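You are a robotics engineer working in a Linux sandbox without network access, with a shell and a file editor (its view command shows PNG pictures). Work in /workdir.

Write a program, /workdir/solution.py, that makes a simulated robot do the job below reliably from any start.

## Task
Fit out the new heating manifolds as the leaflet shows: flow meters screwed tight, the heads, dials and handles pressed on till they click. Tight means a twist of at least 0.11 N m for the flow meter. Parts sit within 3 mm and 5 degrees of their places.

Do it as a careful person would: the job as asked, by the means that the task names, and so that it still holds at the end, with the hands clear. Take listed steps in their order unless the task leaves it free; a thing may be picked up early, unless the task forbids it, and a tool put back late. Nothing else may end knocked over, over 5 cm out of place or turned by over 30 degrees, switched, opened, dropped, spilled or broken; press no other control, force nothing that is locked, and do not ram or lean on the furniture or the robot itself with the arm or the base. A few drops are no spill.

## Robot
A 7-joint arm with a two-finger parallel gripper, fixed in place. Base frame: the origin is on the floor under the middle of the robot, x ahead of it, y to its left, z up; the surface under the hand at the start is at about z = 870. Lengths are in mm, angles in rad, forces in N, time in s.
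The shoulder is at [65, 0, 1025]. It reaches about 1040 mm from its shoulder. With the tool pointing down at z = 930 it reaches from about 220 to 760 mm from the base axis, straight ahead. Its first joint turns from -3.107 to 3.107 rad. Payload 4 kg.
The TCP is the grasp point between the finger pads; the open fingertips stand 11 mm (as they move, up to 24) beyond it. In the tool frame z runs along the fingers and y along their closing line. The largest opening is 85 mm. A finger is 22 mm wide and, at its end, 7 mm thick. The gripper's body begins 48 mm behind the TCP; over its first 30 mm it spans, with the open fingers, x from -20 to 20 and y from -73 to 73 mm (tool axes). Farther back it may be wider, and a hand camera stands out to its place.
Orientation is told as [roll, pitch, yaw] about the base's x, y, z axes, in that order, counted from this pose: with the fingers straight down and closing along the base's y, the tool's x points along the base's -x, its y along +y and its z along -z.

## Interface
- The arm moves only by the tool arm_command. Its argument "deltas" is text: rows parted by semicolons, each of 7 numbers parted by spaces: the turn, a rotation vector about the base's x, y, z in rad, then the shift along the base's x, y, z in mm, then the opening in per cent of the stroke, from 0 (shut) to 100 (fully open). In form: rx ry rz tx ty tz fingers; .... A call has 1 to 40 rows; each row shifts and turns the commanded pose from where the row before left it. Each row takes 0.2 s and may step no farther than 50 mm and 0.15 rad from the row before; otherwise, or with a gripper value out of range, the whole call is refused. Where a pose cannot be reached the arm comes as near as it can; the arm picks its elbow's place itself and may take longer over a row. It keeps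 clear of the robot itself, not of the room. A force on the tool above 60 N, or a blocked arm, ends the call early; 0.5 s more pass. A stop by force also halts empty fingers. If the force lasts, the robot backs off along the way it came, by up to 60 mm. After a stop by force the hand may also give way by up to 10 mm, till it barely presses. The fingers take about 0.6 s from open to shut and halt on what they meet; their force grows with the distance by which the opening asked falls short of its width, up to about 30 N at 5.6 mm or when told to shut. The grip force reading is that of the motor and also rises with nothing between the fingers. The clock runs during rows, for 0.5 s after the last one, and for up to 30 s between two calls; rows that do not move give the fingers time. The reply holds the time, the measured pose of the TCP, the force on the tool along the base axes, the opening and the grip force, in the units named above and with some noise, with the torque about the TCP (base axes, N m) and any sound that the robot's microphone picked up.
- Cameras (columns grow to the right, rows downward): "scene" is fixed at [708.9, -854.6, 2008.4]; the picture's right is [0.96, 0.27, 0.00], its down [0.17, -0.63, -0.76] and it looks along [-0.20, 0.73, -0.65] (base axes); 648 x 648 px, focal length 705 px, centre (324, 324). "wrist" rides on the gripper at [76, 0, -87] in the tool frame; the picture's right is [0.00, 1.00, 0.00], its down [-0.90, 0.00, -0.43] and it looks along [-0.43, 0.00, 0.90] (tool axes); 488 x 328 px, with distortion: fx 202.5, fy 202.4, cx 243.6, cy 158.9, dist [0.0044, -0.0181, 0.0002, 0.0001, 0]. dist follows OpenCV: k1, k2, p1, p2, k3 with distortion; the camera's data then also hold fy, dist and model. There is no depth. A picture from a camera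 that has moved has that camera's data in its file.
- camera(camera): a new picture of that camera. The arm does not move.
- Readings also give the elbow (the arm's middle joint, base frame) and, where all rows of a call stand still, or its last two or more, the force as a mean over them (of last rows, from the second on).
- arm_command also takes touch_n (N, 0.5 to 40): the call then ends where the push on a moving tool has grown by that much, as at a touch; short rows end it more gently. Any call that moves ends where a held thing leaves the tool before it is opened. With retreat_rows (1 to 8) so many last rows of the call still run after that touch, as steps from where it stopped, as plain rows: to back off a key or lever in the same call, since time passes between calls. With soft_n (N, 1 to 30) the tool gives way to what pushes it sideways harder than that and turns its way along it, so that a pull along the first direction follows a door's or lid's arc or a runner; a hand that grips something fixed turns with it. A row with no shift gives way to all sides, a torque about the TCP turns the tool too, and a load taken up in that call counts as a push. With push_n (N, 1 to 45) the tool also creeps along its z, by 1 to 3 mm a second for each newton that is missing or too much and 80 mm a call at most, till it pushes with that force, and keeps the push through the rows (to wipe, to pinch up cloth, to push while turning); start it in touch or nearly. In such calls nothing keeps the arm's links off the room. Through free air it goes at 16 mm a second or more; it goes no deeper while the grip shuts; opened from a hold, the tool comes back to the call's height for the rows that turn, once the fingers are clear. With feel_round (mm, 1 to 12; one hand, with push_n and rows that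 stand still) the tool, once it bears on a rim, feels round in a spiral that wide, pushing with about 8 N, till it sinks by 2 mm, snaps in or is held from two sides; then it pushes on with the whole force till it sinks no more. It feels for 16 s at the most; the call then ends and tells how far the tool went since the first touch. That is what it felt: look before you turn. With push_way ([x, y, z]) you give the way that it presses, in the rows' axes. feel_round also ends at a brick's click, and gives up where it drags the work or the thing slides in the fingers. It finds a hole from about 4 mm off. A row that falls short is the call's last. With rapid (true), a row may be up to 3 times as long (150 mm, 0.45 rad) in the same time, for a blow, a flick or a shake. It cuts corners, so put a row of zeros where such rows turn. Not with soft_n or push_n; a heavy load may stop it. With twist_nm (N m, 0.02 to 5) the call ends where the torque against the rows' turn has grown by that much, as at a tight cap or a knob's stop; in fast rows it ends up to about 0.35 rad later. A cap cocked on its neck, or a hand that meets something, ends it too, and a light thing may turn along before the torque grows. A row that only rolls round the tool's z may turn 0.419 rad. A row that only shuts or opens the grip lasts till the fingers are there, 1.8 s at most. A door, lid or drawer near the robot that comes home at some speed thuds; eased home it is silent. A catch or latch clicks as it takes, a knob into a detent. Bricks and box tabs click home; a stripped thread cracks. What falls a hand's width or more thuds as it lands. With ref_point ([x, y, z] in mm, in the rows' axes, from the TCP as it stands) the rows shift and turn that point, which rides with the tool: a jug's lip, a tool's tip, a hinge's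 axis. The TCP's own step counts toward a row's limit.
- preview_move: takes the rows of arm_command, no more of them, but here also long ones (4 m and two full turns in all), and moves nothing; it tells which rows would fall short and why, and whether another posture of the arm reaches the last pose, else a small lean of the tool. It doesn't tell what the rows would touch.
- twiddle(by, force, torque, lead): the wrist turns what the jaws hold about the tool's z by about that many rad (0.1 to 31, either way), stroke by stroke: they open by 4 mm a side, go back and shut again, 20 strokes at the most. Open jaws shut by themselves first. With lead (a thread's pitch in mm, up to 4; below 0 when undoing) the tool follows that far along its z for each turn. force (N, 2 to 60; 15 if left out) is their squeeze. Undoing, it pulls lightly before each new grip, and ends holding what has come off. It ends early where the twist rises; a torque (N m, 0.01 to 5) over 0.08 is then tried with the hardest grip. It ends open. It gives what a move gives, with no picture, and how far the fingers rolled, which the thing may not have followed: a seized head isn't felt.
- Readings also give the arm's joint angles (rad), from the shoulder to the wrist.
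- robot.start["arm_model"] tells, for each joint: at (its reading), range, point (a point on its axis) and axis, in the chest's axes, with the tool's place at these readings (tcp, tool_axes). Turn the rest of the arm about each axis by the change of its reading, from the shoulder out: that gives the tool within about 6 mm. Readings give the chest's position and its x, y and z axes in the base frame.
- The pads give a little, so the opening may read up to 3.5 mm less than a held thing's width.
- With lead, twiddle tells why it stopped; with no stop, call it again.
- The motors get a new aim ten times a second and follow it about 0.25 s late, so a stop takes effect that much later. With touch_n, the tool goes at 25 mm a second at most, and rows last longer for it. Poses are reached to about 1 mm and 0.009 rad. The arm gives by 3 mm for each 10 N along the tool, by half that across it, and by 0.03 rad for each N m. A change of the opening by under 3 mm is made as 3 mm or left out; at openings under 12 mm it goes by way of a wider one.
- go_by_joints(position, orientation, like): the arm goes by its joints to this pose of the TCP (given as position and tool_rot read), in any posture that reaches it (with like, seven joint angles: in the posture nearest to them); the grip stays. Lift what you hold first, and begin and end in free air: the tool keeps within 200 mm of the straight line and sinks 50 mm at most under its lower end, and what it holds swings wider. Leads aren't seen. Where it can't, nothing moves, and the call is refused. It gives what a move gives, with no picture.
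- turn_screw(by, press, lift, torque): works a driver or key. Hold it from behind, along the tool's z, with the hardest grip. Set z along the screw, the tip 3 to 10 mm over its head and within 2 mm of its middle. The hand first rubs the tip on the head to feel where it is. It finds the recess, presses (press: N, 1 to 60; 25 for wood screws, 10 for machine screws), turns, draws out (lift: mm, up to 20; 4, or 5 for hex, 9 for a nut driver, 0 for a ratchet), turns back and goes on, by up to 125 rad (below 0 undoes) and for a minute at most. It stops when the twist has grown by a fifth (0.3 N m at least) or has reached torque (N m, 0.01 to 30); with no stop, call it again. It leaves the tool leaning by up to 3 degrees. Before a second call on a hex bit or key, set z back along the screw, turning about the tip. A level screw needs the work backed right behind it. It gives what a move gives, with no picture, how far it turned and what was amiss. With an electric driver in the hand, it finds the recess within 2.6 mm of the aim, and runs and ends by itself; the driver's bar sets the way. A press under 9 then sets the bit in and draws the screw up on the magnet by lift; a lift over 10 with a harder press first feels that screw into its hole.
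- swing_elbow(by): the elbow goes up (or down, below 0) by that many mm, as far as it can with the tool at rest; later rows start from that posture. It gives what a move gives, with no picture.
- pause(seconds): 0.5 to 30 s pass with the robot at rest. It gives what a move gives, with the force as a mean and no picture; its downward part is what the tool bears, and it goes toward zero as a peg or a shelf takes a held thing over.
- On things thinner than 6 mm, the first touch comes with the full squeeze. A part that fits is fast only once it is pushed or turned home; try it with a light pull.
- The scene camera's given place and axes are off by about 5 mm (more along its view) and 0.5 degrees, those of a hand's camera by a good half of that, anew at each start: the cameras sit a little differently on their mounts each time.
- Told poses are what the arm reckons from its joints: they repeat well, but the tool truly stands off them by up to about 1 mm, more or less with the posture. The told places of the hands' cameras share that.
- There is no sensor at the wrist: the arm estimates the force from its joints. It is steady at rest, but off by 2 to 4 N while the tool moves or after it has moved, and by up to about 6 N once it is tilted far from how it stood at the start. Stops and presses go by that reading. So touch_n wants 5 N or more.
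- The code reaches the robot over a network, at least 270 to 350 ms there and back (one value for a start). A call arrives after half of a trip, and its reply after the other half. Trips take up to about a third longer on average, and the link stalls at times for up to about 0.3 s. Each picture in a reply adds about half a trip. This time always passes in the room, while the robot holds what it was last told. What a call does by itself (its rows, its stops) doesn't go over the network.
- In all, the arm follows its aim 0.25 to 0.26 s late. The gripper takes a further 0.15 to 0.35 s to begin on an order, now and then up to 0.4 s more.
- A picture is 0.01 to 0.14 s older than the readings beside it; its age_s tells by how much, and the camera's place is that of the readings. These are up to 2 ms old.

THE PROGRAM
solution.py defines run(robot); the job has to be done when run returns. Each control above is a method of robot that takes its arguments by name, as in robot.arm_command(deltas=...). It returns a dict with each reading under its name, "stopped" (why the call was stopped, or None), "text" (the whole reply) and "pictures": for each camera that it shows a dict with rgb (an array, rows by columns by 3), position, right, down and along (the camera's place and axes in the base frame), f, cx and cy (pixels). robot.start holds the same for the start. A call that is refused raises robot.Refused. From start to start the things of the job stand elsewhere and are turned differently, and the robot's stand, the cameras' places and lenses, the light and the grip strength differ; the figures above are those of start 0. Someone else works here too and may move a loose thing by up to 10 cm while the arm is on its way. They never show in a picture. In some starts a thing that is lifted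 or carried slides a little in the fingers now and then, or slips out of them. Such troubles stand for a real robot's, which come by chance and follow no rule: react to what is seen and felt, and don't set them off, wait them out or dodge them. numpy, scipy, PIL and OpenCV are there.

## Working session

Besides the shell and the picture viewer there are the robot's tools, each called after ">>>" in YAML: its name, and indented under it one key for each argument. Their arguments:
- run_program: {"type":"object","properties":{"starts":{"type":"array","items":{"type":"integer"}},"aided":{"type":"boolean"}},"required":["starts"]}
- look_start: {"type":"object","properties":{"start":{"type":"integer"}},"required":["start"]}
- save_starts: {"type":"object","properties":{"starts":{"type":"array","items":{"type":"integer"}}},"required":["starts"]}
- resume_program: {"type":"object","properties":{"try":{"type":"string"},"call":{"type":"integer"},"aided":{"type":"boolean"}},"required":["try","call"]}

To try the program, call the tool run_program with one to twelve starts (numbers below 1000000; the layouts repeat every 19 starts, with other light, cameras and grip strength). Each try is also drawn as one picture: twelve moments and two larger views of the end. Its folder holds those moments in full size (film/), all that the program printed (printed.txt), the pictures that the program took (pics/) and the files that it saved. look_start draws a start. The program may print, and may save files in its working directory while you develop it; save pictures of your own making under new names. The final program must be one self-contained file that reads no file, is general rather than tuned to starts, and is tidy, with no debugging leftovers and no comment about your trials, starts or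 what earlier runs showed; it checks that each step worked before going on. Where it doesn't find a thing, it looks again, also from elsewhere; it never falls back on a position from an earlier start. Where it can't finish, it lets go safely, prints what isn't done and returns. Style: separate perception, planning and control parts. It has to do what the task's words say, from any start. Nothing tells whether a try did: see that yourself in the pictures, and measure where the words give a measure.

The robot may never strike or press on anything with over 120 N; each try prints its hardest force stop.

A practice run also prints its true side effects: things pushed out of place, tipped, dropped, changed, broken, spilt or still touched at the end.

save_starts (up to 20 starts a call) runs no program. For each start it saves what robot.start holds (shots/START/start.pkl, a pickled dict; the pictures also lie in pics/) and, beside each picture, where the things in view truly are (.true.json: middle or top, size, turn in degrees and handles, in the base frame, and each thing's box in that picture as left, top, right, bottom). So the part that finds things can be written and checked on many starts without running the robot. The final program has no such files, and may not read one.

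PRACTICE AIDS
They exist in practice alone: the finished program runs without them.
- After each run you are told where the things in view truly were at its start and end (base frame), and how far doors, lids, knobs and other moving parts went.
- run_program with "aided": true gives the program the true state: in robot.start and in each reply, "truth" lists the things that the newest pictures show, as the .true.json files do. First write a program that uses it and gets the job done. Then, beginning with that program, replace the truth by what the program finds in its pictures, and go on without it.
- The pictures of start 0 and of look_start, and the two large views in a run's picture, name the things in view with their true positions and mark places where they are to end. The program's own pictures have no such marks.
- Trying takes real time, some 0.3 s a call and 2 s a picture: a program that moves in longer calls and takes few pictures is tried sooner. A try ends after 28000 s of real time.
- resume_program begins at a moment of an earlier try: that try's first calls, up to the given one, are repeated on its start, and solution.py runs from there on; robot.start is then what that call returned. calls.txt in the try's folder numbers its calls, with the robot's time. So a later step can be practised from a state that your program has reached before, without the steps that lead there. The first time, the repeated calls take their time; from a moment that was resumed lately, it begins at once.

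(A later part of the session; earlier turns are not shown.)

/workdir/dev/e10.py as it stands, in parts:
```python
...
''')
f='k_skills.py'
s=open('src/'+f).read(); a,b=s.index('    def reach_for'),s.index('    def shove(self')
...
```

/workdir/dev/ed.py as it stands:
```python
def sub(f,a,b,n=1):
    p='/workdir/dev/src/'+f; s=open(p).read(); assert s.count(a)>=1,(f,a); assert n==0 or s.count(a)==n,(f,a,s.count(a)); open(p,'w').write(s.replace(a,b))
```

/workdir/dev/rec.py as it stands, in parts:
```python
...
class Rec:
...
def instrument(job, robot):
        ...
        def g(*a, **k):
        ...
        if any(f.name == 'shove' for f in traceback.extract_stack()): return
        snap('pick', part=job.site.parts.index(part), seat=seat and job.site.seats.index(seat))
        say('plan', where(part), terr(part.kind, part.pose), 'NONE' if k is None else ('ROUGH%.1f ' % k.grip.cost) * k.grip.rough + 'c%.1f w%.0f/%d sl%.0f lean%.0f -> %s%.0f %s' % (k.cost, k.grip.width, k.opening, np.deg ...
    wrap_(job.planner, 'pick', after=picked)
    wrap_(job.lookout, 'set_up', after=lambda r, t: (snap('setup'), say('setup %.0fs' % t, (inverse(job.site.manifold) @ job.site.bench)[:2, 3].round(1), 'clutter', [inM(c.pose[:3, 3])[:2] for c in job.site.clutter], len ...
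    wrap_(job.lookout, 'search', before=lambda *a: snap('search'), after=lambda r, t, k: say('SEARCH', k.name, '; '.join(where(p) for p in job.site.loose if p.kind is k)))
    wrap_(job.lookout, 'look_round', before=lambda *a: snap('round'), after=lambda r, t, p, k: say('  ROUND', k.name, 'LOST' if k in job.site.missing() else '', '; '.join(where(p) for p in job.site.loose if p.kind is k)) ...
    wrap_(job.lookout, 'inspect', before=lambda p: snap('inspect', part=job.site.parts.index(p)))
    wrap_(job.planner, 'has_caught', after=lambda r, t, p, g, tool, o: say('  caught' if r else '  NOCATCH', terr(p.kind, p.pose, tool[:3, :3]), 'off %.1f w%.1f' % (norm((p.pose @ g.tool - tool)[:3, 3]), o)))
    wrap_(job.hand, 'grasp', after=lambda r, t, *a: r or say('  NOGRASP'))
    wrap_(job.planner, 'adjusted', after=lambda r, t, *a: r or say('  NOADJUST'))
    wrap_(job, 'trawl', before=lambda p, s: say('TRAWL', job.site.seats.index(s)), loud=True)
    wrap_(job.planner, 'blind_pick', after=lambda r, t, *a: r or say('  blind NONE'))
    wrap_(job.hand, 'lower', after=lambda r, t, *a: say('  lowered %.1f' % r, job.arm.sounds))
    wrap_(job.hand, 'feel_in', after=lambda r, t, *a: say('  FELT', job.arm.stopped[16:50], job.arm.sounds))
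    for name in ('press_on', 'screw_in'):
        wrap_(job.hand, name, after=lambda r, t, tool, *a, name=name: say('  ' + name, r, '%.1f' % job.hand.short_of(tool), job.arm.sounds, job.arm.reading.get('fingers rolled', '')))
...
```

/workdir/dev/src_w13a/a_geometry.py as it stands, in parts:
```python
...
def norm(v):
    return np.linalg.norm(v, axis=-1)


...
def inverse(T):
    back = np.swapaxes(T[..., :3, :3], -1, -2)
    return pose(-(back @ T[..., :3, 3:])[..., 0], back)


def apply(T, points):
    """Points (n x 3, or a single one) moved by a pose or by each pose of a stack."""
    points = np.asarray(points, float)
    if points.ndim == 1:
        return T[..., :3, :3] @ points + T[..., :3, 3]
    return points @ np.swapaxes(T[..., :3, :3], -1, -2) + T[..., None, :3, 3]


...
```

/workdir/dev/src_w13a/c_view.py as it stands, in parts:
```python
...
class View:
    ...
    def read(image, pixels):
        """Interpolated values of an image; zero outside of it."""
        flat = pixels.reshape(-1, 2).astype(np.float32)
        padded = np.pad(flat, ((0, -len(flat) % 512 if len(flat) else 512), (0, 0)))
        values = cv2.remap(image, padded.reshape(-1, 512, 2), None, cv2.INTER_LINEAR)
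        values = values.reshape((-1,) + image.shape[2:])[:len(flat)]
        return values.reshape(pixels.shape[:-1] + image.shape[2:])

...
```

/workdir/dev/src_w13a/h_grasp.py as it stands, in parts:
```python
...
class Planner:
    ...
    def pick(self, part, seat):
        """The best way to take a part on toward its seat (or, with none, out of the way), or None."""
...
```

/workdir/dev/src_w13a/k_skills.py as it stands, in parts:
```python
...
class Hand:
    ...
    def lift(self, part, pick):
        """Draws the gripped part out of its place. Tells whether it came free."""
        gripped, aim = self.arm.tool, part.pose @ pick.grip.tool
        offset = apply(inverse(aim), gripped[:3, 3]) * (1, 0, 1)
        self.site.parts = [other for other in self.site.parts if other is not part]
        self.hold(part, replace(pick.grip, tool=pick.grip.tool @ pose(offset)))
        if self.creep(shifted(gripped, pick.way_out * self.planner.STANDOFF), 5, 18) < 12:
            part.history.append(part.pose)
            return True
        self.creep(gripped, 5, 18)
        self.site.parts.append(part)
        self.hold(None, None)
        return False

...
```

```bash
cd /workdir/dev; cat src/e_parts.py
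```

```text
# =============================================================================
# Perception: the parts
# =============================================================================

LOOKALIKES = {'red': ('red', 'any'), 'white': ('white', 'steel', 'room', 'any'),
              'blue': ('blue', 'any'), 'brass': ('brass', 'room', 'any')}


class Evidence:
    """What a picture says for or against each paint, apart from what known things explain."""

    def __init__(self, view, known):
        self.view, self.paints = view, view.paints.copy()
        tints, white, brass = view.tints(), PAINTS.index('white'), PAINTS.index('brass')
        depth, number = view.render(known)
        colours = [solid.colour for solid in known] + ['room']
        plate = ~self.mask(number, [colour != 'dark' for colour in colours])
        self.paints[plate, brass] = LOOKS['dim brass'](*tints[:, plate])
        self.votes = np.float16(np.maximum(2 * np.moveaxis(self.paints, -1, 0), LOOKS['gloom'](*tints)) - 1)
        self.votes[white] = np.maximum(self.votes[white], LOOKS['shade'](*tints) - 1)
        self.depth = np.where(view.open_sight > 0, np.float32(np.inf), np.float32(0))
        self.discount(depth, number, colours)

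    @staticmethod
    def mask(number, chosen):
        """The pixels on, or next to, the chosen ones of some rendered solids."""
        return cv2.dilate(np.uint8(chosen)[number], np.ones((3, 3), np.uint8)) > 0

    def discount(self, depth, number, colours):
        self.depth = np.minimum(self.depth, depth)
        for votes, paint in zip(self.votes, PAINTS):
            alike = self.mask(number, [colour in LOOKALIKES[paint] for colour in colours])
            votes[alike] = np.minimum(votes[alike], 0)

    def explain(self, solids):
        self.discount(*self.view.render(solids), [solid.colour for solid in solids] + [''])

    def cells(self, pixels):
        columns, rows = np.moveaxis(np.rint(pixels).astype(int), -1, 0)
        return np.clip(rows, 0, self.depth.shape[0] - 1), np.clip(columns, 0, self.depth.shape[1] - 1)

    def depth_at(self, pixels):
        return self.depth[self.cells(pixels)]

    def sample(self, points, paints):
        """The votes at these points, and whether the points are in sight."""
        rows, columns = self.cells(self.view.project(points))
        in_sight = self.depth[rows, columns] > norm(points - self.view.eye) - 2
        return self.votes[paints, rows, columns].astype(float), in_sight

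    def worth(self, point):
        """How much this picture counts for what lies round a point."""
        pixel = self.view.project(point)
        inside = np.all((pixel > -10) & (pixel < np.add(self.view.lens.size[::-1], 10)))
        return inside * min(self.view.scale(point), 1.2) ** 2 * unit(self.view.eye - point)[2]


def weigh(kind, poses, evidence):
    """For each pose: the area that the pictures bear out, the area in sight and the whole area.

    `evidence` holds pairs of a weight and a picture's evidence. What a part hides of
    itself is allowed for only where a single pose is weighed.
    """
    points, normals, paints = kind.patches
    places = apply(poses, points)
    sums = 0
    for weight, picture in evidence:
        toward = unit(apply(inverse(poses), picture.view.eye) - kind.pivot)
        areas = weight * np.maximum(toward @ normals.T, 0)
        if len(poses) == 1:
            areas *= ~hidden(kind.solids, apply(inverse(poses[0]), picture.view.eye), points)
        votes, in_sight = picture.sample(places, paints)
        sums = sums + np.stack([areas * in_sight * votes, areas * in_sight, areas]).sum(-1)
    return sums


def best_pictures(evidence, point, count=4):
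    """The pictures that show a place best, with weights that add up to one."""
    around = point + np.vstack([heading(circle(6)) * 14, Z * 8])
    worths = np.array([picture.worth(point) * picture.sample(around, 0)[1].mean()
                       for picture in evidence])
    order = [i for i in np.argsort(-worths)[:count] if worths[i] > max(0.05, 0.15 * worths.max())]
    return [(worths[i] / worths[order].sum(), evidence[i]) for i in order]


def buried(kind, poses, solids):
    """For each pose, the share of the part that would be inside these solids."""
    return np.mean(clearance(solids, apply(poses, kind.skin[::5]), 1.0) < -2.5, -1)


def guess_poses(kinds, seed, pictures, site):
    """The likeliest parts, in rough poses, near a seed."""
    random = np.random.default_rng(0)
    fixtures = [solid for solid in site.fixtures() if solid.distance(seed) < 50]

    def rank(kind, tilt, states):
        poses = site.rest(kind, seed + states * (1, 1, 0), states[:, 2], np.radians(tilt))
        gain, seen, _ = weigh(kind, poses, pictures)
        gain -= 0.05 * seen * (tilt != kind.tilts[0]) + 800 * buried(kind, poses, fixtures)
        order = np.argsort(-gain)
        return gain[order[0]], kind, poses[order[0]], tilt, states[order]

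    guesses = []
    for kind in kinds:
        size = max(solid.half[0] for solid in kind.solids)
        for tilt in kind.tilts:
            plain = kind.round and tilt % 180 == 0
            rings = ((0.3, 6), (0.6, 12), (0.9, 12)) if plain else ((0.55, 6),)
            offsets = np.vstack([np.zeros(3)] + [heading(circle(n)) * r * size for r, n in rings])
            for yaws in np.split(circle(1 if plain else 12), 1 if tilt % 180 == 0 else 3):
                guesses.append(rank(kind, tilt, np.vstack([offsets + Z * yaw for yaw in yaws])))
    for spread in (1.0, 0.8, 0.6, 0.4, 0.25):
        best = max(guess[0] for guess in guesses)
        guesses = [guess for guess in guesses if guess[0] >= best - spread * (0.6 * abs(best) + 100)]
        for i, (_, kind, _, tilt, states) in enumerate(guesses):
            elite = states[:int(6 * spread) + 1]
            noise = random.normal(size=(36, 3)) * spread * (4.5, 4.5, 0.2)
            guesses[i] = rank(kind, tilt, np.vstack([elite, elite[np.arange(36) % len(elite)] + noise]))
    guesses = [guess[:3] for guess in guesses]
    guesses += [(weigh(kind, T[None], pictures)[0, 0], kind, T) for kind in kinds
                for T in site.stands(kind) if norm((T[:3, 3] - seed)[:2]) < 30]
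    guesses.sort(key=lambda guess: -guess[0])
    parts = [Part(kind, T) for gain, kind, T in guesses if gain > max(0.55 * guesses[0][0], 10)]
    return [part for i, part in enumerate(parts) if not any(map(part.near, parts[:i]))][:4]


def paint_shares(evidence, grid):
    """For each paint, how much of it shows at the points of a grid that nothing known explains."""
    total, count = 0, 0.05
    for picture in evidence:
        votes, in_sight = picture.sample(grid, slice(None))
        weight = in_sight * picture.view.scale(grid) ** 2 * unit(picture.view.eye - grid)[..., 2] ** 4
        total, count = total + weight * np.maximum(votes, 0), count + weight
    return total / count


def guess_attitudes(kind, places, odds, pictures, site):
    """The likeliest poses of a part that is propped up in any attitude at one of these places."""
    solids = [solid for solid in site.fixtures() + site.part_solids() if solid.distance(places).min() < 50]

    def poses_at(states):
        return pose(states[:, :3], rotation_by(states[:, 3:])) @ pose(-kind.pivot)

    def cost(states):
        poses = poses_at(states)
        gains, _, wholes = weigh(kind, poses, pictures)
        gaps = clearance(solids, apply(poses, kind.skin[::len(kind.skin) // 80]), 15.0)
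        faults = np.maximum(-1 - gaps, 0).mean(1) / 2 + np.maximum(gaps.min(1) - 2, 0) / 30
        return faults * wholes.mean() - gains

    random = np.random.default_rng(0)
    draws = np.hstack([random.choice(places, 1500, p=odds / odds.sum()),
                       Rotation.random(1500, random).as_rotvec()])
    spread = np.array([3, 3, 4, 0.25, 0.25, 0.25])
    states = least(cost, draws[np.argsort(cost(draws))[:16]], spread, 3)
    states = least(cost, states[:8], spread * 0.6, 4)
    parts = [Part(kind, T) for T in poses_at(states[cost(states) < 0])]
    parts = [part for i, part in enumerate(parts) if not any(map(part.near, parts[:i]))][:4]
    views = [picture for _, picture in pictures]
    return [Part(kind, *fit_outline(kind, part.pose, views, (4, 4, 3, 0.2, 0.2, 0.2))) for part in parts]


def guess_propped(kinds, evidence, site):
    """Guesses at parts that have fallen on to the manifolds."""
    grid = apply(site.manifold, np.mgrid[-80:81:5, -305:111:5, 20:106:5].T)
    shares = ndimage.gaussian_filter(paint_shares(evidence, grid), (0, 1.2, 1.2, 1.2))
    for kind in kinds:
        share = shares[[PAINTS.index(sign) for sign in kind.signs]].max(0)
        for _ in range(3):
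            seed = grid[np.unravel_index(share.argmax(), share.shape)]
            near, pictures = norm((grid - seed)[..., :2]) < 45, best_pictures(evidence, seed)
            if share.max() > 0.3 and pictures:
                yield from guess_attitudes(kind, grid[near], share[near] ** 4, pictures, site)
            share[near] = 0


def seeds(evidence, site):
    """Places on the bench with paint that nothing known explains, as (paints, point)."""
    cell = 4.0
    grid = bench_grid(site.bench, cell)
    grid[..., 2] = site.floor(grid) + 20
    shares = ndimage.gaussian_filter(paint_shares(evidence, grid), (0, 6 / cell, 6 / cell))
    nearby = ndimage.maximum_filter(shares, (1, 9, 9)) > 0.12
    shares[PAINTS.index('brass')] *= 0.45
    share = shares.max(0)
    peaks = np.argwhere((share == ndimage.maximum_filter(share, 5)) & (share > 0.1))
    for row, column in sorted(peaks, key=lambda cell: -share[tuple(cell)]):
        yield set(itertools.compress(PAINTS, nearby[:, row, column])), grid[row, column]


def trace_edges(kind, T, picture, reach):
    """Searches a picture for the edges of a part within `reach` pixels of where they should be.

    Returns points in the part's frame, the normals in the picture, where along them
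    the edges are, how clear each is (0 to 1), and which way along them is outward.
    """
    view, solids = picture.view, moved(kind.solids, T)
    spacing = max(1.5, 2.0 / view.scale(T[:3, 3]))
    points, tangents, insets = map(np.vstack, zip(*[solid.edges(view.eye, spacing) for solid in solids]))
    pixels = view.project(points)
    normals = unit(view.project(points + 0.1 * tangents) - pixels)[:, ::-1] * (1, -1)
    distances = norm(points - view.eye)
    keep = cast(solids, view.eye, unit(points - view.eye))[0] > distances - 0.3
    for side in (-2, 2):
        keep &= picture.depth_at(pixels + side * normals) > distances - 4
    paints = np.array([PAINTS.index(s.colour) if s.colour in PAINTS else -1 for s in solids] + [-1])
    before, after = (paints[cast(solids, view.eye, view.rays(pixels + side * normals))[1]]
                     for side in (-0.5, 0.5))
    keep &= before != after
    points, normals, before, after = (a[keep] for a in (points + insets, normals, before, after))
    pixels = view.project(points)

    steps = np.arange(-reach - 2, reach + 2.1, 0.5)
    lines = pixels[:, None] + steps[:, None] * normals[:, None]
    rgb, shares = view.read(view.smooth, lines), view.read(picture.paints, lines)
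    shares = np.concatenate([shares, np.zeros_like(shares[..., :1])], -1)
    each = np.arange(len(points))
    fall = shares[each, :, before] - shares[each, :, after]
    fall = (fall[:, :-6] + fall[:, 1:-5] - fall[:, 5:-1] - fall[:, 6:]) / 2
    change = norm(rgb[:, 4:-2] - rgb[:, 2:-4]) / (norm(rgb[:, 3:-3]) + 30)
    steps = steps[3:-3]
    response = change * np.clip(fall + 0.1, 0, 0.7) * np.exp(-0.7 * (steps / reach) ** 2)
    best = response[:, 1:-1].argmax(1) + 1
    found = steps[best] + 0.5 * peak(*(change[each, best + i] for i in (-1, 0, 1)))
    return (apply(inverse(T), points), normals, np.sum(pixels * normals, 1) + found,
            ramp(response[each, best], 0.005, 0.04), 1.0 * (after < 0) - (before < 0))


def fit_outline(kind, T, pictures, leeway, axes=np.eye(3), reaches=(4, 3, 2, 1.5)):
    """Fits a part's pose to its edges. Returns the pose and the share of edges that agree.

    `leeway` is how far the pose may be off, along and about the given axes. A seventh
    unknown is by how many pixels blur and glare make the part look swollen.
    """
    stiffness = block_diag(axes, axes, 1).T / np.r_[leeway, 0.25][:, None]
    prior = stiffness.T @ stiffness
    probes = np.vstack([np.zeros(6), np.diag([0.1] * 3 + [0.003] * 3)])
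    step, agreed = np.zeros(7), 0.0
    for reach in reaches:
        poses = nudged(T, step[:6] + probes, kind.pivot)
        traces = []
        for picture in pictures:
            points, normals, places, *rest = trace_edges(kind, poses[0], picture, reach)
            traces.append((places - np.sum(picture.view.project(apply(poses, points)) * normals, -1), *rest))
        misses, clearness, outward = map(np.hstack, zip(*traces))
        if len(clearness) < 12:
            return T, 0.0
        slopes = np.vstack([(misses[0] - misses[1:]) / np.diag(probes[1:])[:, None], outward]).T
        miss, change = misses[0] - step[6] * outward, np.zeros(7)
        for _ in range(5):
            left = miss - slopes @ change
            weighted = slopes.T * 0.5 * clearness / (1 + (left / (0.35 * reach)) ** 2)
            change = np.linalg.solve(weighted @ slopes + prior, weighted @ miss - prior @ step)
        step += change
        agreed = np.mean(clearness * (np.abs(left) < 1))
    return nudged(T, step[:6], kind.pivot), agreed


def fit_resting(kind, T, evidence, site):
    """Refines the pose of a part that rests on something. Also tells how many edges agree."""
    pictures = [picture for _, picture in best_pictures(evidence, apply(T, kind.pivot))]
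    if not pictures:
        return T, 0.0
    rise, lean = (2.5, 0.07) if len(pictures) > 1 else (1.0, 0.03)
    T, agreed = fit_outline(kind, T, pictures, (8, 8, rise, lean, lean, 0.3))
    middle = apply(T, kind.pivot)
    tilt = min(np.radians(kind.tilts), key=lambda tilt: abs(tilt - angle_between(T[:3, 2], Z)))
    level = np.cross(Z, T[:3, 2])
    yaw = np.arctan2(level[1], level[0]) if kind.round and norm(level) > 0.3 else yaw_of(T)
    props = [solid for solid in site.fixtures() if solid.distance(middle) < 45]
    propped = clearance(props, apply(T, kind.hull) + 4 * Z, 10.0).min() < 3.5
    for plain in [*site.stands(kind), site.rest(kind, middle, yaw, tilt)]:
        if norm(apply(plain, kind.pivot) - middle) < 7 and angle_between(plain[:3, 2], T[:3, 2]) < 0.22:
            plain, plainly = fit_outline(kind, plain, pictures, (8, 8, 0.15, 0.002, 0.002, 0.3),
                                         reaches=(3, 2, 1.5))
            if plainly > (0.9 if propped else 0.8) * agreed:
                return plain, plainly
    return T, agreed


def appraise(part, evidence):
    """The area that the pictures bear out, its share of what is in sight, and the share in sight."""
    pictures = best_pictures(evidence, part.middle)
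    if not pictures:
        return 0.0, 0.0, 0.0
    gain, seen, whole = weigh(part.kind, part.pose[None], pictures)[:, 0]
    return gain, gain / (seen + 0.05 * whole), seen / whole


def convincing(merit, share):
    """Whether edges and paint together show that a part is there."""
    return merit > 0.36 and share > min(0.05, 0.55 - merit)


def empty_port(part, pictures):
    """Whether what seems an insert in a port shows that port's rim and bore, not an even brass top."""
    if part.kind is not INSERT or part.middle[2] < BENCH_LEVEL + 70:
        return False
    face = np.vstack([heading(circle(16)) * radius for radius in (4.5, 6.5, 8.5)]) + Z * 30.7
    for view in (picture.view for _, picture in pictures):
        pixels = view.project(apply(part.pose, face))
        bright, dim = np.percentile(view.read(view.smooth, pixels)[:, 0] + 4, (85, 15))
        if bright < 1.75 * dim and view.read(view.paints, pixels)[:, PAINTS.index('brass')].mean() > 0.12:
            return False
    return True


def bore_up(part, pictures):
    """Whether what seems an upright head shows no button, being upside down."""
    if part.kind is not HEAD or part.tilt > 0.6:
        return False
    button = apply(part.pose, heading(circle(8)) * 4 + Z * HEAD.length)
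    return max(picture.sample(button, PAINTS.index('blue'))[0].mean() for _, picture in pictures) < -0.1


def has_room(part, site, taken):
    """Whether a part can be where it seems to be, beside what is known and the solids just found."""
    others = site.part_solids() + taken
    if site.standing(part):
        return clearance(taken + [solid for other in site.loose for solid in other.solids], part.middle) > 1
    return (buried(part.kind, part.pose, site.fixtures()) < 0.08
            and buried(part.kind, part.pose, others) < 0.2 and clearance(others, part.middle) > 1)


def identify(paints, seed, evidence, site, hints, taken):
    """The part that best explains the paint at a seed, or None."""
    pictures = best_pictures(evidence, seed)
    kinds = [kind for kind in site.wanted() if paints & set(kind.signs)]
    if not pictures or not kinds or clearance(taken, seed) < 6:
        return None
    guesses = guess_poses(kinds, seed, pictures, site)
    guesses += [hint for hint in hints if hint.kind in kinds and clearance(hint.solids, seed) < 15]
    options = {None: 0}
    for guess in guesses:
        part = Part(guess.kind, *fit_resting(guess.kind, guess.pose, evidence, site))
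        gain, share, in_sight = appraise(part, evidence)
        if (convincing(part.merit, share) and in_sight > 0.3 and has_room(part, site, taken)
                and not empty_port(part, pictures) and not bore_up(part, pictures)):
            usual = np.abs(np.radians(part.kind.tilts) - part.tilt).min() < 0.1
            options[part] = max(gain + 20, 1) * part.merit ** 2 * (1 if usual else 0.65)
    return max(options, key=options.get)


def spot_parts(evidence, site, hints=()):
    """Parts that show in the pictures and are not known yet. Hints are parts seen there before.

    A poor fit waits till the good ones have explained what they can. It then has to hold its
    own against the parts that are still missing, in whatever attitude they may have fallen.
    """
    found, waiting = [], []
    perched = [Part(kind, perch) for kind in site.missing() for perch in site.perches(kind)]
    hints = [*hints, *[part for part in perched if appraise(part, evidence)[1] > -0.1]]

    def follow(leads, strict):
        for lead in leads:
            part = identify(*lead, evidence, site, hints, [solid for part in found for solid in part.solids])
            if part and strict and (part.doubtful or (part.merit < 0.85 and site.from_plate(part) < 5)):
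                waiting.append(lead)
                hints.append(part)
            elif part:
                found.append(part)
                for picture in evidence:
                    picture.explain(part.solids)

    follow([*seeds(evidence, site), *[(set(hint.kind.signs), hint.middle) for hint in hints]], True)
    if site.missing(found):
        propped = [guess for guess in guess_propped(site.missing(found), evidence, site) if guess.merit > 0.45]
        propped.sort(key=lambda guess: -guess.merit)
        hints += propped
        waiting[:0] = [(set(guess.kind.signs), guess.middle) for guess in propped]
    follow(waiting, False)
    return found


def review(views, site, subject=None):
    """Brings the loose parts of the site, and above all the subject, in line with new pictures."""
    loose = site.loose
    evidence = [Evidence(view, site.scenery(loose)) for view in views]
    doubted = []
    for part in loose:
        others = site.part_solids([part])
        clear = [picture for picture in evidence if picture.worth(part.middle) > 0.1
                 and hidden(others, picture.view.eye, apply(part.pose, part.kind.hull)).mean() < 0.3]
        if clear:
            _, share, in_sight = appraise(part, clear)
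            close = part is subject or max(picture.worth(part.middle) for picture in clear) > 1
            if in_sight > 0.6 and (close or share < -0.2):
                doubted.append(part)
    site.parts = [part for part in site.parts if part not in doubted]
    for picture in evidence:
        picture.explain([solid for part in site.loose for solid in part.solids])
    found = spot_parts(evidence, site, doubted)
    site.astray = sorted(doubted, key=lambda old: old is not subject) + site.astray
    for old in list(site.astray):
        alike = [part for part in found if part.kind is old.kind and norm(part.middle - old.middle) < 110]
        if alike:
            new = min(alike, key=lambda part: norm(part.middle - old.middle))
            found.remove(new)
            old.pose, old.merit = new.pose, new.merit
            site.astray.remove(old)
            site.parts.append(old)
    site.parts += found
    weed(site)


def weed(site):
    """Forgets doubtful parts of which there are too many, and parts that seem to be inside surer ones."""
    for part in sorted(site.loose, key=lambda part: part.merit):
        surer = [solid for other in site.loose if other.merit > part.merit for solid in other.solids]
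        if (part.doubtful and part.kind not in site.missing()) or buried(part.kind, part.pose, surer) > 0.2:
            site.parts.remove(part)


def track(part, views, site):
    """A part's pose refined in new pictures: None if it is not there, unchanged if it is hidden."""
    kind, evidence = part.kind, [Evidence(view, site.scenery([part])) for view in views]
    if appraise(part, evidence[-1:])[2] < 0.3:
        return part.pose
    for chosen in (evidence[-1:], evidence):
        seen = Part(kind, *fit_resting(kind, part.pose, chosen, site))
        shows = seen.merit > 0.5 or convincing(seen.merit + 0.06, appraise(seen, chosen)[1])
        if not shows or norm(seen.middle - part.middle) > 6:
            return None
    swing = np.cross(part.pose[:3, 2], seen.pose[:3, 2]) if kind.round else turn_between(part.pose, seen.pose)
    return nudged(part.pose, np.r_[seen.middle - part.middle, swing], kind.pivot)


def fit_in_hand(kind, T, view, site):
    """The pose of a held part. The given one stands unless the part has plainly slid or turned.

    One picture tells little of depth, so the part is taken to slide downward only.
    """
    picture, across = Evidence(view, site.scenery()), view.tool[:3, 1]
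    down = unit(across * across[2] - Z)
    axes, pads = frame(down, np.cross(across, down)), apply(view.tool, Z * (fingertip(view.opening) - 8))
    steps = np.array([np.r_[down * slide, across * angle] for slide in np.arange(-2, 15, 2.0)
                      for angle in np.linspace(-0.75, 0.75, 21)])
    poses = nudged(T, steps, apply(inverse(T), pads))
    gains, _, wholes = weigh(kind, poses, [(1.0, picture)])
    guess = poses[np.argmax(gains / wholes.mean() - norm(steps * (1, 1, 1, 20, 20, 20)) / 150)]
    fits = [fit_outline(kind, T, [picture], (1.2, 0.8, 1.2, 0.01, 0.03, 0.01), axes, (3, 2, 1.5))]
    fits += [fit_outline(kind, start, [picture], (0.7, 0.8, 4, 0.02, 0.1, 0.02), axes, (5, 3, 2, 1.5))
             for start in (T, guess)]
    gains, areas, _ = np.hstack([weigh(kind, fit[None], [(1.0, picture)]) for fit, _ in fits])
    merits, shares = np.array([merit for _, merit in fits]), gains / (areas[0] + 1)
    best = 1 + np.argmax((merits + shares)[1:])
    seen = fits[best][0]
    pixels = norm(view.project(apply(seen, kind.hull)) - view.project(apply(T, kind.hull))).mean()
    plain = merits[best] > max(merits[0] + 0.15, 0.45) and shares[best] > shares[0] + 0.05 and pixels > 3
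    return seen if plain else T


def seated(seat, views, site):
    """Whether a part is home on its seat, as far as the pictures tell."""
    kind, others = seat.kind, [other.part for other in (seat, seat.base) if other]
    evidence = [Evidence(view, site.scenery(others)) for view in views]
    best = best_pictures(evidence, apply(seat.pose, kind.pivot) + Z * 12)
    if not best or appraise(seat.part, evidence)[2] < 0.5:
        return True
    if empty_port(seat.part, best):
        return False
    pictures = [picture for _, picture in best]
    fits = [fit_outline(kind, T, pictures, (0.4, 0.4, 3, 0.01, 0.01, 0.03), reaches=(3, 2, 1.5))
            for T in (seat.pose, seat.perch)]
    T, merit = max(fits, key=lambda fit: fit[1])
    return merit > 0.4 and (T - seat.pose)[2, 3] < 4
```

```bash
cd /workdir/dev; python - <<'E'
from ed import sub
sub('k_skills.py', """        gripped, aim = self.arm.tool, part.pose @ pick.grip.tool
        offset = apply(inverse(aim), gripped[:3, 3]) * (1, 0, 1)
""", """        gripped = self.arm.tool
        offset = apply(inverse(pick.path[2]), gripped[:3, 3]) * (1, 0, 1)
""")
s=open('rec.py').read()
s=s.replace("""'off %.1f w%.1f' % (norm((p.pose @ g.tool - tool)[:3, 3]), o)""","""'w%.1f' % o""")
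open('rec.py','w').write(s)
E
cat ed.py; cat L.py; cat x11.py; awk '$1>=800 && $1<=975' ../runs/027_start201/trace.txt | cut -c1-200
```

```text
def sub(f,a,b,n=1):
    p='/workdir/dev/src/'+f; s=open(p).read(); assert s.count(a)>=1,(f,a); assert n==0 or s.count(a)==n,(f,a,s.count(a)); open(p,'w').write(s.replace(a,b))
from data import *
import os,time
K={k.name:k for k in STOCK}
def run_dir(tag):
    tag=str(tag)
    if '_' in tag:
        a,b=tag.split('_'); return f'/workdir/runs/{int(a):03d}_start{b}'
    return sorted(glob.glob(f'/workdir/runs/*_start{tag}'))[-1]
def stream(tag):
    f=open(run_dir(tag)+'/log.pkl','rb'); out=[]
    while True:
        try: out.append(pickle.load(f))
        except Exception: return out
def site_of(d):
    s=Site(); s.manifold,s.bench,s.block,s.bare=d['M'],d['bench'],d['block'],d['bare']
    s.clutter=[Solid(p,h,True,'any') for p,h in d['clutter']]
    if 'knobs' in d: s.knobs=[Solid(p,h,False,'any') for p,h in d['knobs']]
    s.parts=[Part(K[n],T,m,f) for n,T,m,f in d['parts']]; s.seats=seats_on(s.manifold)
    for seat,i in zip(s.seats,d.get('seats',[])): seat.part=None if i is None else s.parts[i]
    return s
class Log:
    def __init__(s,tag):
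        s.items=stream(tag); s.start=s.items[0][2]; s.pics={}; s.calls={}; s.sites=[]; s.inhand=[]; n=0; last=s.start; s.correction=np.eye(4)
        for name,kw,r in s.items[1:]:
            if name=='site': s.sites.append((n,kw,r)); s.correction=r['correction']; continue
            if name=='inhand': s.inhand.append((n,kw,r)); continue
            n+=1; s.calls[n]=(name,kw,r)
            if isinstance(r,str): continue
            if 'grip_width' in r: last=r
            if name=='camera' and kw['camera']=='wrist': s.pics[n]=(r['pictures']['wrist'],tool_of(last),min(85,max(0,last['grip_width'])))
    def view(s,n): return View(*s.pics[n],s.correction)
    def site(s,n): return site_of([r for m,kw,r in s.sites if m<=n][-1])
    def show(s,a,b):
        M=inverse(s.sites[0][2]['M'])
        for n in range(a,b+1):
            name,kw,r=s.calls[n]
            k={x:y for x,y in kw.items() if x not in('deltas','like','position','orientation','push_way')}
            if isinstance(r,str) or name=='camera': print(n,name,r if isinstance(r,str) else ''); continue
            T=M@tool_of(r); extra={x:y for x,y in r.items() if y and x not in ('time','position','tool_rot','ft_force','torque','grip_width','finger_force','joint angles','elbow','chest position','chest axes','text','pictures','mean force','truth')}
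            print(n,name[:6],k,T[:3,3].round(1),'z',T[:3,2].round(2),'F',r['ft_force'],'w',r['grip_width'],str(extra)[:150])
from L import *
# crops round a point (M frame) in the pictures between two calls
L=Log(sys.argv[1]); a,b=eval(sys.argv[2]); h=int(sys.argv[4]) if len(sys.argv)>4 else 50; ims=[]
M=L.sites[0][2]['M']; at=apply(M,eval(sys.argv[3])); s=max(1,180//h)
for n in [k for k in L.pics if a<=k<=b]:
    v=L.view(n); px=v.project(at)
    if not(10<px[0]<478 and 10<px[1]<318) or v.scale(at)<float(os.environ.get('MINS',0.6)) or v.read(v.open_sight,px[None])[0]<1: continue
    later=[r for m,kw,r in L.sites if m>=n]; site=site_of(later[0] if later else L.sites[-1][2])
    im=overlay(v,[x for p in site.loose if norm(p.middle-at)<70 for x in p.solids] if os.environ.get('OV','1')=='1' else [],at,h,s); cv2.putText(im,str(n),(5,22),0,0.7,(0,255,255),2); ims.append(im)
print(len(ims)); ims=[ims[int(i)] for i in np.linspace(0,len(ims)-1,min(len(ims),int(os.environ.get('N',12))))]
while len(ims)%4: ims.append(ims[0]*0)
cv2.imwrite('/workdir/dev/a.png',np.vstack([np.hstack(ims[i:i+4]) for i in range(0,len(ims),4)]))
800 2219s   inhand same 
802 2224s   lowered 10.7 
803 2228s   FELT : it sank and bears again, or is h snap
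803 2228s   press_on True 0.6 snap 
806 2231s   seat 12 True 
810 2239s plan red dial[202,200,23] t0 m0.96  c5.0 w40/56 sl15 lean15 -> hole0 [63, 167] 0.7s
817 2258s   TROUBLE in advance Trouble the red dial is not where it was at [187, 198, 83] ['take']
825 2279s plan red dial[208,261,7] t180 m0.89  c13.6 w40/56 sl135 lean45 -> flat90 [68, -441] 0.3s
833 2295s   caught  off 10.9 w39.7
838 2309s   inhand MOVED [ 3.8 -0.2  5.4] [0. 0. 0.] 
840 2314s   lowered -0.7 snap
849 2331s plan red dial[80,-421,19] t90 m0.76  c6.9 w40/56 sl60 lean30 -> hole0 [63, 227] 0.4s
856 2344s   caught  off 27.2 w39.7
862 2358s   inhand same 
864 2364s   lowered -0.2 snap
872 2379s   TROUBLE in advance Trouble the red dial is not where it was at [40, 259, 142] []
882 2402s   ROUND red dial LOST 
918 2477s SEARCH red dial 
955 2554s SEARCH red dial red dial[98,187,17] t84 m0.41
962 2573s   TROUBLE in advance Trouble the red dial is not where it was at [97, 205, 116] []
974 2596s   ROUND red dial LOST 
```

```bash
cd /workdir/dev; export OMP_NUM_THREADS=1; N=12 python x11.py 27_201 "870,1245" "(98,187,17)" 50; awk '$1>=1230' ../runs/027_start201/trace.txt | cut -c1-200 | head -30
```

```text
50
1231 3132s   TROUBLE in advance Trouble the red dial is not where it was at [121, 157, 126] []
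1240 3148s   ROUND red dial  red dial[101,188,19] t69 m0.44
1245 3156s plan red dial[107,188,19] t46 m0.70  c5.5 w40/56 sl45 lean1 -> hole0 [63, 167] 0.3s
1254 3174s   caught  off 18.9 w39.7
1259 3183s   inhand same 
1262 3189s   lowered 17.6 snap
1263 3206s   FELT  snap
1272 3224s plan red dial[68,150,49] t0 m0.90  c0.2 w40/56 sl0 lean0 -> fit0 [-42, 0] 0.2s
1279 3237s   caught  off 0.7 w39.7
1284 3245s   inhand same 
1286 3250s   lowered 8.5 
1288 3254s   press_on True -0.8 snap 
1291 3258s   seat 13 True 
1303 3285s   seat 4 True 
1303 3285s   seat 5 True 
1303 3285s   seat 6 True 
1303 3285s   seat 7 True 
1303 3285s   seat 8 True 
1303 3285s   seat 9 True 
1303 3285s   seat 10 True 
1303 3285s   seat 11 True 
1303 3285s   seat 12 True 
1303 3285s   seat 13 True 
1303 3285s   seat 14 True 
1303 3285s   seat 15 True 
1305 3292s END cpu 178 []
```

View /workdir/dev/a.png

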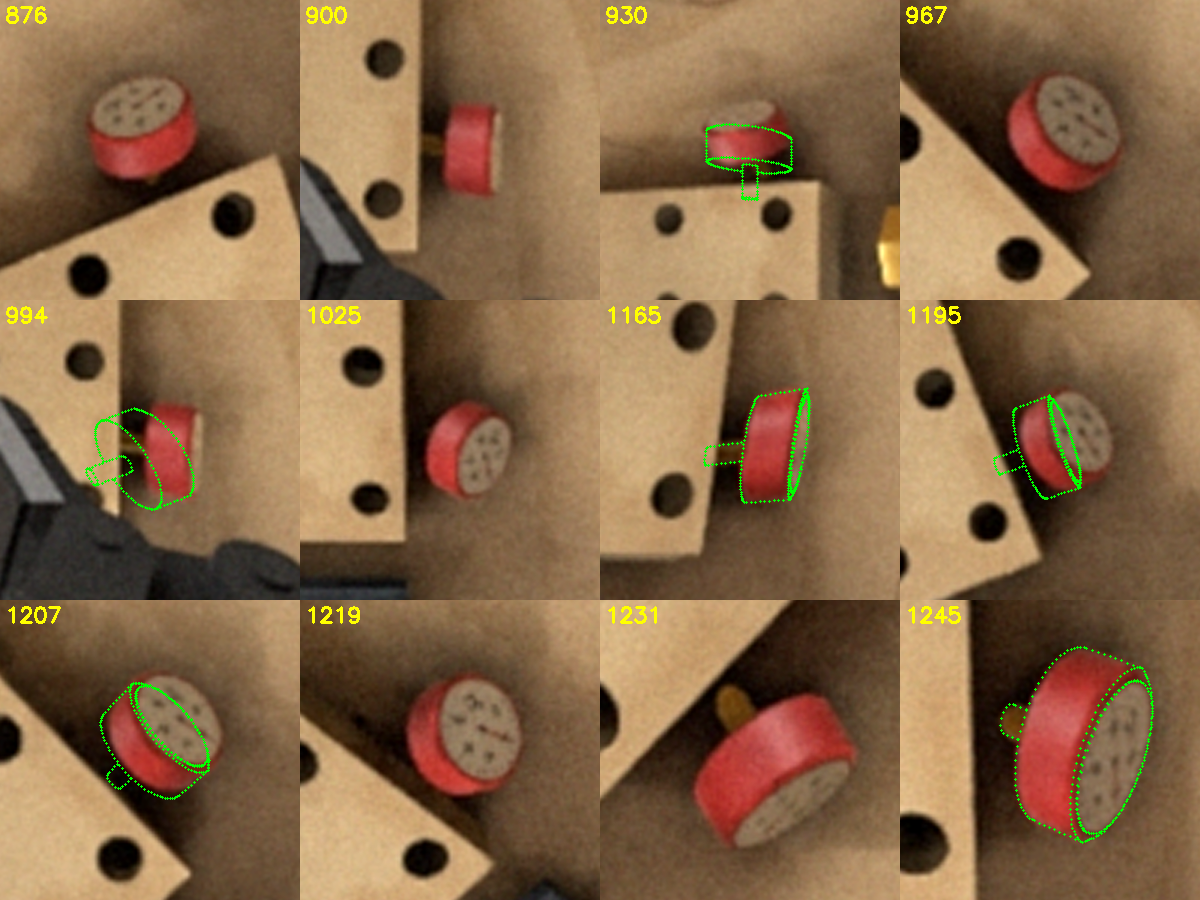

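```bash
cd /workdir/dev; cat src/c_view.py; sed -n 1,175p src/b_models.py
```

```text
# =============================================================================
# Perception: pictures
# =============================================================================

def ramp(value, low, high):
    return np.clip((value - low) / (high - low), 0, 1)


def peak(before, at, after):
    """Where, from the middle one, the parabola through three values has its top."""
    return np.clip(0.5 * (after - before) / np.maximum(2 * at - before - after, 1e-9), -0.5, 0.5)


@dataclass(frozen=True)
class Lens:
    """Takes points in a camera's own frame to pixels, and pixels to rays."""
    focal: tuple
    centre: tuple
    distortion: tuple
    size: tuple

    def bend(self, flat):
        k1, k2, p1, p2, k3 = self.distortion
        x, y = flat[..., 0], flat[..., 1]
        r = np.minimum(x * x + y * y, 2.5)
        gain = 1 + r * (k1 + r * (k2 + r * k3))
        return np.stack([x * gain + 2 * p1 * x * y + p2 * (r + 2 * x * x),
                         y * gain + p1 * (r + 2 * y * y) + 2 * p2 * x * y], -1)

    def project(self, points):
        flat = points[..., :2] / np.maximum(points[..., 2:], 1.0)
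        return self.bend(np.clip(flat, -4, 4)) * self.focal + self.centre

    def rays(self, pixels):
        seen = (np.asarray(pixels, float) - self.centre) / self.focal
        flat = seen.copy()
        for _ in range(5):
            flat += seen - self.bend(flat)
        return unit(np.concatenate([flat, np.ones_like(flat[..., :1])], -1))


@lru_cache(maxsize=2)
def all_rays(lens):
    return lens.rays(np.dstack(np.meshgrid(*map(np.arange, lens.size[::-1]))))


# How much a pixel looks like a material (0 to 1), from its redness, yellowness and
# brightness against the wood. The last one serves to find holes.
LOOKS = {
    'red': lambda red, yellow, light: ramp(red - 0.5 * yellow, 0.3, 0.65),
    'blue': lambda red, yellow, light: ramp(-red - yellow, 0.58, 0.88),
    'white': lambda red, yellow, light: (
        ramp(-yellow - 0.5 * red, 0.08, 0.2) * ramp(-red - yellow, 0.75, 0.55) * ramp(red, 0.2, 0.05)
        * (ramp(light, -1.6, -1.1) + ramp(light, -0.9, -0.5)) / 2),
    'brass': lambda red, yellow, light: (
        ramp(yellow + 0.25 * np.minimum(light, 0.3), 0.11, 0.32) * ramp(red - 0.5 * yellow, 0.18, 0.05)),
    'dim brass': lambda red, yellow, light: ramp(yellow, -0.05, 0.2) * ramp(red - 0.5 * yellow, 0.25, 0.1),
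    'dark': lambda red, yellow, light: ramp(light, -0.5, -1.0) * ramp(yellow, 0.0, -0.15),
    'shade': lambda red, yellow, light: (
        ramp(light, -0.5, -0.9) * ramp(yellow, 0.0, -0.12) * ramp(red, 0.25, 0.1)
        * (0.6 + 0.4 * ramp(light, -1.9, -1.5))),
    'gloom': lambda red, yellow, light: 0.7 * ramp(light, -1.1, -1.6),
    'wood': lambda red, yellow, light: ramp(np.abs(yellow), 0.2, 0.1) * ramp(np.abs(red), 0.18, 0.1),
    'rosy': lambda red, yellow, light: np.clip(red - 0.3 * yellow, -0.01, 0.15) * (red < 0.35),
    'hollow': lambda red, yellow, light: ramp(
        cv2.medianBlur(np.uint8(light * 50 + 180), 31) / np.float32(50) - 3.6 - light, 0.3, 0.9),
    'light': lambda red, yellow, light: np.maximum(light, -1.2)}


class View:
    """A picture with its camera. The tool's pose and the opening are given for the hand's camera."""

    def __init__(self, picture, tool=None, opening=None, correction=np.eye(4)):
        self.rgb = np.asarray(picture['rgb'])
        axes = np.array([picture['right'], picture['down'], picture['along']], float).T
        self.told = pose(picture['position'], Rotation.from_matrix(axes).as_matrix())
        self.lens = Lens((picture['f'], picture.get('fy', picture['f'])), (picture['cx'], picture['cy']),
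                         tuple(picture.get('dist', np.zeros(5))), self.rgb.shape[:2])
        self.tool, self.opening = tool, opening
        self.layers = {}
        self.correct(correction)

    def correct(self, correction):
        """Allows for the way in which the camera really sits on its mount."""
        self.pose = self.told @ correction
        self.eye = self.pose[:3, 3]

    def project(self, points, camera=None):
        camera = self.pose if camera is None else camera
        return self.lens.project((points - camera[:3, 3]) @ camera[:3, :3])

    def rays(self, pixels):
        return self.lens.rays(pixels) @ self.pose[:3, :3].T

    def scale(self, points):
        """Pixels per mm at these points."""
        return self.lens.focal[0] / np.maximum((points - self.eye) @ self.pose[:3, 2], 1.0)

    @staticmethod
    def read(image, pixels):
        """Interpolated values of an image; zero outside of it."""
        flat = pixels.reshape(-1, 2).astype(np.float32)
        padded = np.pad(flat, ((0, -len(flat) % 512 if len(flat) else 512), (0, 0)))
        values = cv2.remap(image, padded.reshape(-1, 512, 2), None, cv2.INTER_LINEAR)
        values = values.reshape((-1,) + image.shape[2:])[:len(flat)]
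        return values.reshape(pixels.shape[:-1] + image.shape[2:])

    def render(self, solids):
        """For each pixel, the distance to and the number of the solid seen (-1 for none)."""
        size = self.lens.size
        depth, number = np.full(size, np.inf, np.float32), np.full(size, -1)
        for i, solid in enumerate(moved(solids, inverse(self.pose))):
            points = solid.outline()
            ahead = points[:, 2] > 5
            if ahead.any():
                pixels = self.lens.project(points) if ahead.all() else np.array([(0, 0), size[::-1]])
                left, top = np.maximum(pixels.min(0) - 2, 0).astype(int)
                right, bottom = np.maximum(pixels.max(0) + 3, 0).astype(int)
                window = np.s_[top:bottom, left:right]
                entry = solid.entry(np.zeros(3), all_rays(self.lens)[window])
                number[window][entry < depth[window]] = i
                depth[window] = np.minimum(depth[window], entry)
        return depth, number

    @cached_property
    def hand(self):
        """The solids of the hand that can get into the picture."""
        if self.tool is None:
            return []
        pads, linkage = finger_solids(self.opening)
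        return moved(pads + linkage + HAND_BODY[:2], self.tool)

    @cached_property
    def open_sight(self):
        """One where the hand leaves the view free."""
        sight = np.ones(self.lens.size, np.uint8)
        for solid in self.hand:
            hull = cv2.convexHull(np.round(self.project(solid.outline())).astype(np.int32))
            cv2.fillConvexPoly(sight, hull, 0)
        return cv2.erode(sight, np.ones((5, 5)), borderValue=0)

    @cached_property
    def smooth(self):
        return cv2.GaussianBlur(self.rgb.astype(np.float32), (0, 0), 0.6)

    def tints(self):
        """Redness, yellowness and brightness as log ratios, counted from those of the wood."""
        red, green, blue = np.log(self.smooth + 4).transpose(2, 0, 1)
        tints = np.stack([red - green, green - blue, red])
        wood = (np.abs(tints[0] - 0.28) < 0.2) & (np.abs(tints[1] - 0.38) < 0.22) & (red > 4)
        usual = np.median(tints[:, wood], 1) if wood.mean() > 0.03 else np.array([0.2, 0.3, 4.9])
        return tints - usual.astype(np.float32)[:, None, None]

    def layer(self, name):
        if name not in self.layers:
            if name == 'gleam':
                layer = np.log(np.clip(self.smooth[..., 0] - self.smooth[..., 2], 15, 110))
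            else:
                layer = LOOKS[name](*self.tints())
            self.layers[name] = layer.astype(np.float32)
        return self.layers[name]

    @cached_property
    def paints(self):
        tints = self.tints()
        shares = {paint: LOOKS[paint](*tints) for paint in PAINTS}
        shares['white'] = np.maximum(shares['white'], ramp(self.smooth.min(-1), 200, 225))
        return np.dstack(list(shares.values())).astype(np.float32)


def mosaic(views, name, points):
    """The mean of a layer at points in space, and in how many pictures each point is."""
    total, count = 0, 0.0
    for view in views:
        pixels = view.project(points)
        sight = view.read(view.open_sight, pixels)
        total, count = total + sight * view.read(view.layer(name), pixels), count + sight
    return (total / (count + 0.3)).astype(np.float32), count


# =============================================================================
# Models
# =============================================================================

# --- The manifolds. Their frame lies on the bench midway between the dial
# --- pockets; x points from the flow bar to the return bar, y to the ball valves.

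BAR = 42.0
FLOW_PORTS = [np.array([-BAR, -58.0 - 50 * i, 76.0]) for i in range(4)]
RETURN_PORTS = [np.array([BAR, -83.0 - 50 * i, 74.0]) for i in range(4)]
POCKETS = {'red': np.array([-BAR, 0.0, 76.0]), 'blue': np.array([BAR, 0.0, 76.0])}
SPINDLES = {'red': np.array([-BAR, 65.0, 76.0]), 'blue': np.array([BAR, 65.0, 76.0])}
PLATE = box((-87.5, 78.5), (-307, 107), (0, 12), 'dark')
BRACKETS = [box((-72, 72), span, (12, 22), 'steel') for span in ((-42, -17), (-270, -245))]


def manifold_solids():
    solids = [PLATE, *BRACKETS]
    for x in (-BAR, BAR):
        solids += [box((x - 16, x + 16), (-271, 26), (22, 54), 'steel'),
                   rod((x, -285, 38), (x, -271, 38), 31, 'brass'),
                   rod((x, 26, 38), (x, 41, 38), 35, 'brass'),
                   rod((x, 41, 38), (x, 89, 38), 28, 'brass'),
                   rod((x, 89, 38), (x, 103, 38), 35, 'brass'),
                   post(18, 54, 76, 'brass', (x, 0)),
                   post(20, 50, 66, 'brass', (x, 65)),
                   box((x - 3, x + 3), (60, 70), (66, 76), 'steel')]
    for x, y, top in FLOW_PORTS + RETURN_PORTS:
        solids += [post(28, 54, top, 'brass', (x, y)),
                   rod((x - 41, y, 38), (x - 25, y, 38), 21, 'brass'),
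                   rod((x - 25, y, 38), (x - 16, y, 38), 26, 'brass')]
    return solids + [post(34, 54, 62, 'steel', port[:2]) for port in RETURN_PORTS]


MANIFOLD = manifold_solids()

# --- The drilled block. Its frame lies on the bench under the first row of holes.

BLOCK = box((-84, 84), (-22, 160), (0, 26), 'wood')
HOLES = ([(np.array([x, y, 26.0]), 16.6) for y in (0, 60) for x in (-69, -23, 23, 69)]
         + [(np.array([x, 130, 26.0]), 8.6) for x in (-45, 45)])

# --- The bench. Its frame lies on the front edge, with x across the top.

BENCH_LEVEL = 870.0
BENCH_TOP = box((0, 900), (-2000, 2000), (-60, 0), 'wood')
BENCH_DEPTH = 376.0     # as far as the knobs of the drawers at its back
DRAWERS = box((BENCH_DEPTH + 33, 900), (-2000, 2000), (0, 900), 'any')


def knobs(span, rows=((15, 43), (97, 260))):
    """What the drawers' knobs may take up along this span of the bench."""
    return [box((BENCH_DEPTH, BENCH_DEPTH + 35), span, heights, 'any') for heights in rows]


# --- The parts. A part's z runs up from the end that goes on the manifold.


@dataclass(frozen=True, eq=False)
class Waist:
    """A stretch of a part that the pads can take between them."""
    width: float
    low: float
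    high: float
    across: tuple = (1, 0, 0)
    flat: float = 0.0       # the breadth of its faces; none where it is round
    cost: float = 0.0


@dataclass(frozen=True, eq=False)
class Kind:
    name: str
    solids: list
    signs: tuple            # the colours by which it is spotted
    middle: float           # the height of the middle of what shows most
    tilts: tuple            # the angles, in degrees, at which it can rest, the usual one first
    waists: tuple           # the first one is taken for fitting
    tips: float             # the height of the fingertips in that grip
    slant: float = 0.0      # how far that grip may slant
    shoulder: float = 0.0   # the length of the shank, if it has one
    proud: float = 0.0      # how far over its seat it rests before it is made fast
    rim: float = 14.0       # how far over its seat it is held up if it misses the way in

    @cached_property
    def pivot(self):
        return Z * self.middle

    @cached_property
    def length(self):
        return self.hull[:, 2].max()

    @cached_property
    def lying(self):
        """The tilt at which it lies on its side."""
        return next(tilt for tilt in self.tilts if 60 < tilt < 120)

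    @cached_property
    def shank(self):
        """The diameter of the shank; infinite if it has none."""
        return 2 * self.solids[0].half[0] if self.shoulder else np.inf

    @cached_property
    def slide(self):
        """How far it can slide down in the fingers before it falls."""
        return self.waists[0].high - self.tips

    @cached_property
    def round(self):
        return self.solids[0].round

    @cached_property
    def hull(self):
        return np.vstack([solid.outline()[::2 if solid.round else 1] for solid in self.solids])

    @cached_property
    def skin(self):
        return np.vstack([solid.skin(5.0) for solid in self.solids])

    @cached_property
    def fine_skin(self):
        points = np.vstack([solid.skin(2.5) for solid in self.solids])
        return points[clearance(self.solids, points) > -0.3]

    @cached_property
    def patches(self):
        """Middles, normals times areas, and colour numbers of patches of the painted surface."""
        tiles = []
        for solid in self.solids:
            points, normals = solid.patches(6.0)
            bare = clearance(self.solids, points + 0.05 * unit(normals)) > 0
            if solid.colour in PAINTS:
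                tiles.append((points[bare], normals[bare], [PAINTS.index(solid.colour)] * bare.sum()))
        points, normals, paints = map(np.concatenate, zip(*tiles))
        return points, normals, paints.astype(int)


PAINTS = ('red', 'blue', 'white', 'brass')

INSERT = Kind('valve insert',
              [post(15.5, 0, 14.5, 'brass').rounded(1.2, 0), post(22, 14.5, 30.7, 'brass').rounded(1, 1.6),
               post(4, 30.7, 36, 'steel')],
              signs=('brass',), middle=20, tilts=(0, 79, 90), waists=(Waist(22, 15, 30),),
              tips=17.5, slant=0.55, shoulder=14.5)
HEAD = Kind('valve head',
            [post(40.2, 0, 6.2, 'white').rounded(1.8, 0), post(40.2, 6.2, 10.7, 'blue'),
             post(40.2, 10.7, 50.2, 'white').rounded(0, 5.5), post(15.7, 50.2, 53, 'blue'),
             post(30, -0.1, 1, 'dark')],
            signs=('white',), middle=25, tilts=(90, 0, 180, 170), waists=(Waist(40, 1, 47),), tips=20,
            proud=4.5, rim=20)
METER = Kind('flow meter',
             [post(15, 0, 13, 'brass').rounded(2, 0), post(27, 13, 31.6, 'red').rounded(0.5, 2.7),
              post(17.3, 31.6, 66, 'white').rounded(0, 3.1)],
             signs=('red',), middle=24, tilts=(98.5, 0, 180),
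             waists=(Waist(27, 13, 31), Waist(17, 33, 63, cost=0.8)),
             tips=22, shoulder=13, proud=4.4, rim=10.5)
DIALS = {colour: Kind(f'{colour} dial',
                      [post(7.3, 0, 16.2, 'brass'), post(40, 16.2, 32, colour).rounded(0.5, 2.6),
                       post(34.8, 32, 32.3, 'white')],
                      signs=(colour, 'white'), middle=24, tilts=(0, 46, 90, 180),
                      waists=(Waist(40, 16, 32), Waist(7.5, 0, 15, cost=2.0)),
                      tips=19, shoulder=16, proud=4.8, rim=13)
         for colour in ('blue', 'red')}
HANDLES = {colour: Kind(f'{colour} handle',
                        [box((-11, 11), (-8, 8), (0, 16), colour).rounded(1.8, 1.8),
                         box((-27, 27), (-3.2, 3.2), (11.8, 28), colour).rounded(3.2, 3.2)],
                        signs=(colour,), middle=16, tilts=(90, 0, 180),
                        waists=(Waist(16, 0, 16, (0, 1, 0), flat=20), Waist(54, 12, 28, flat=6),
                                Waist(22, 0, 11, flat=14)),
                        tips=4, proud=5, rim=10)
           for colour in ('blue', 'red')}
STOCK = {INSERT: 4, HEAD: 4, METER: 4, **dict.fromkeys([*DIALS.values(), *HANDLES.values()], 1)}
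```

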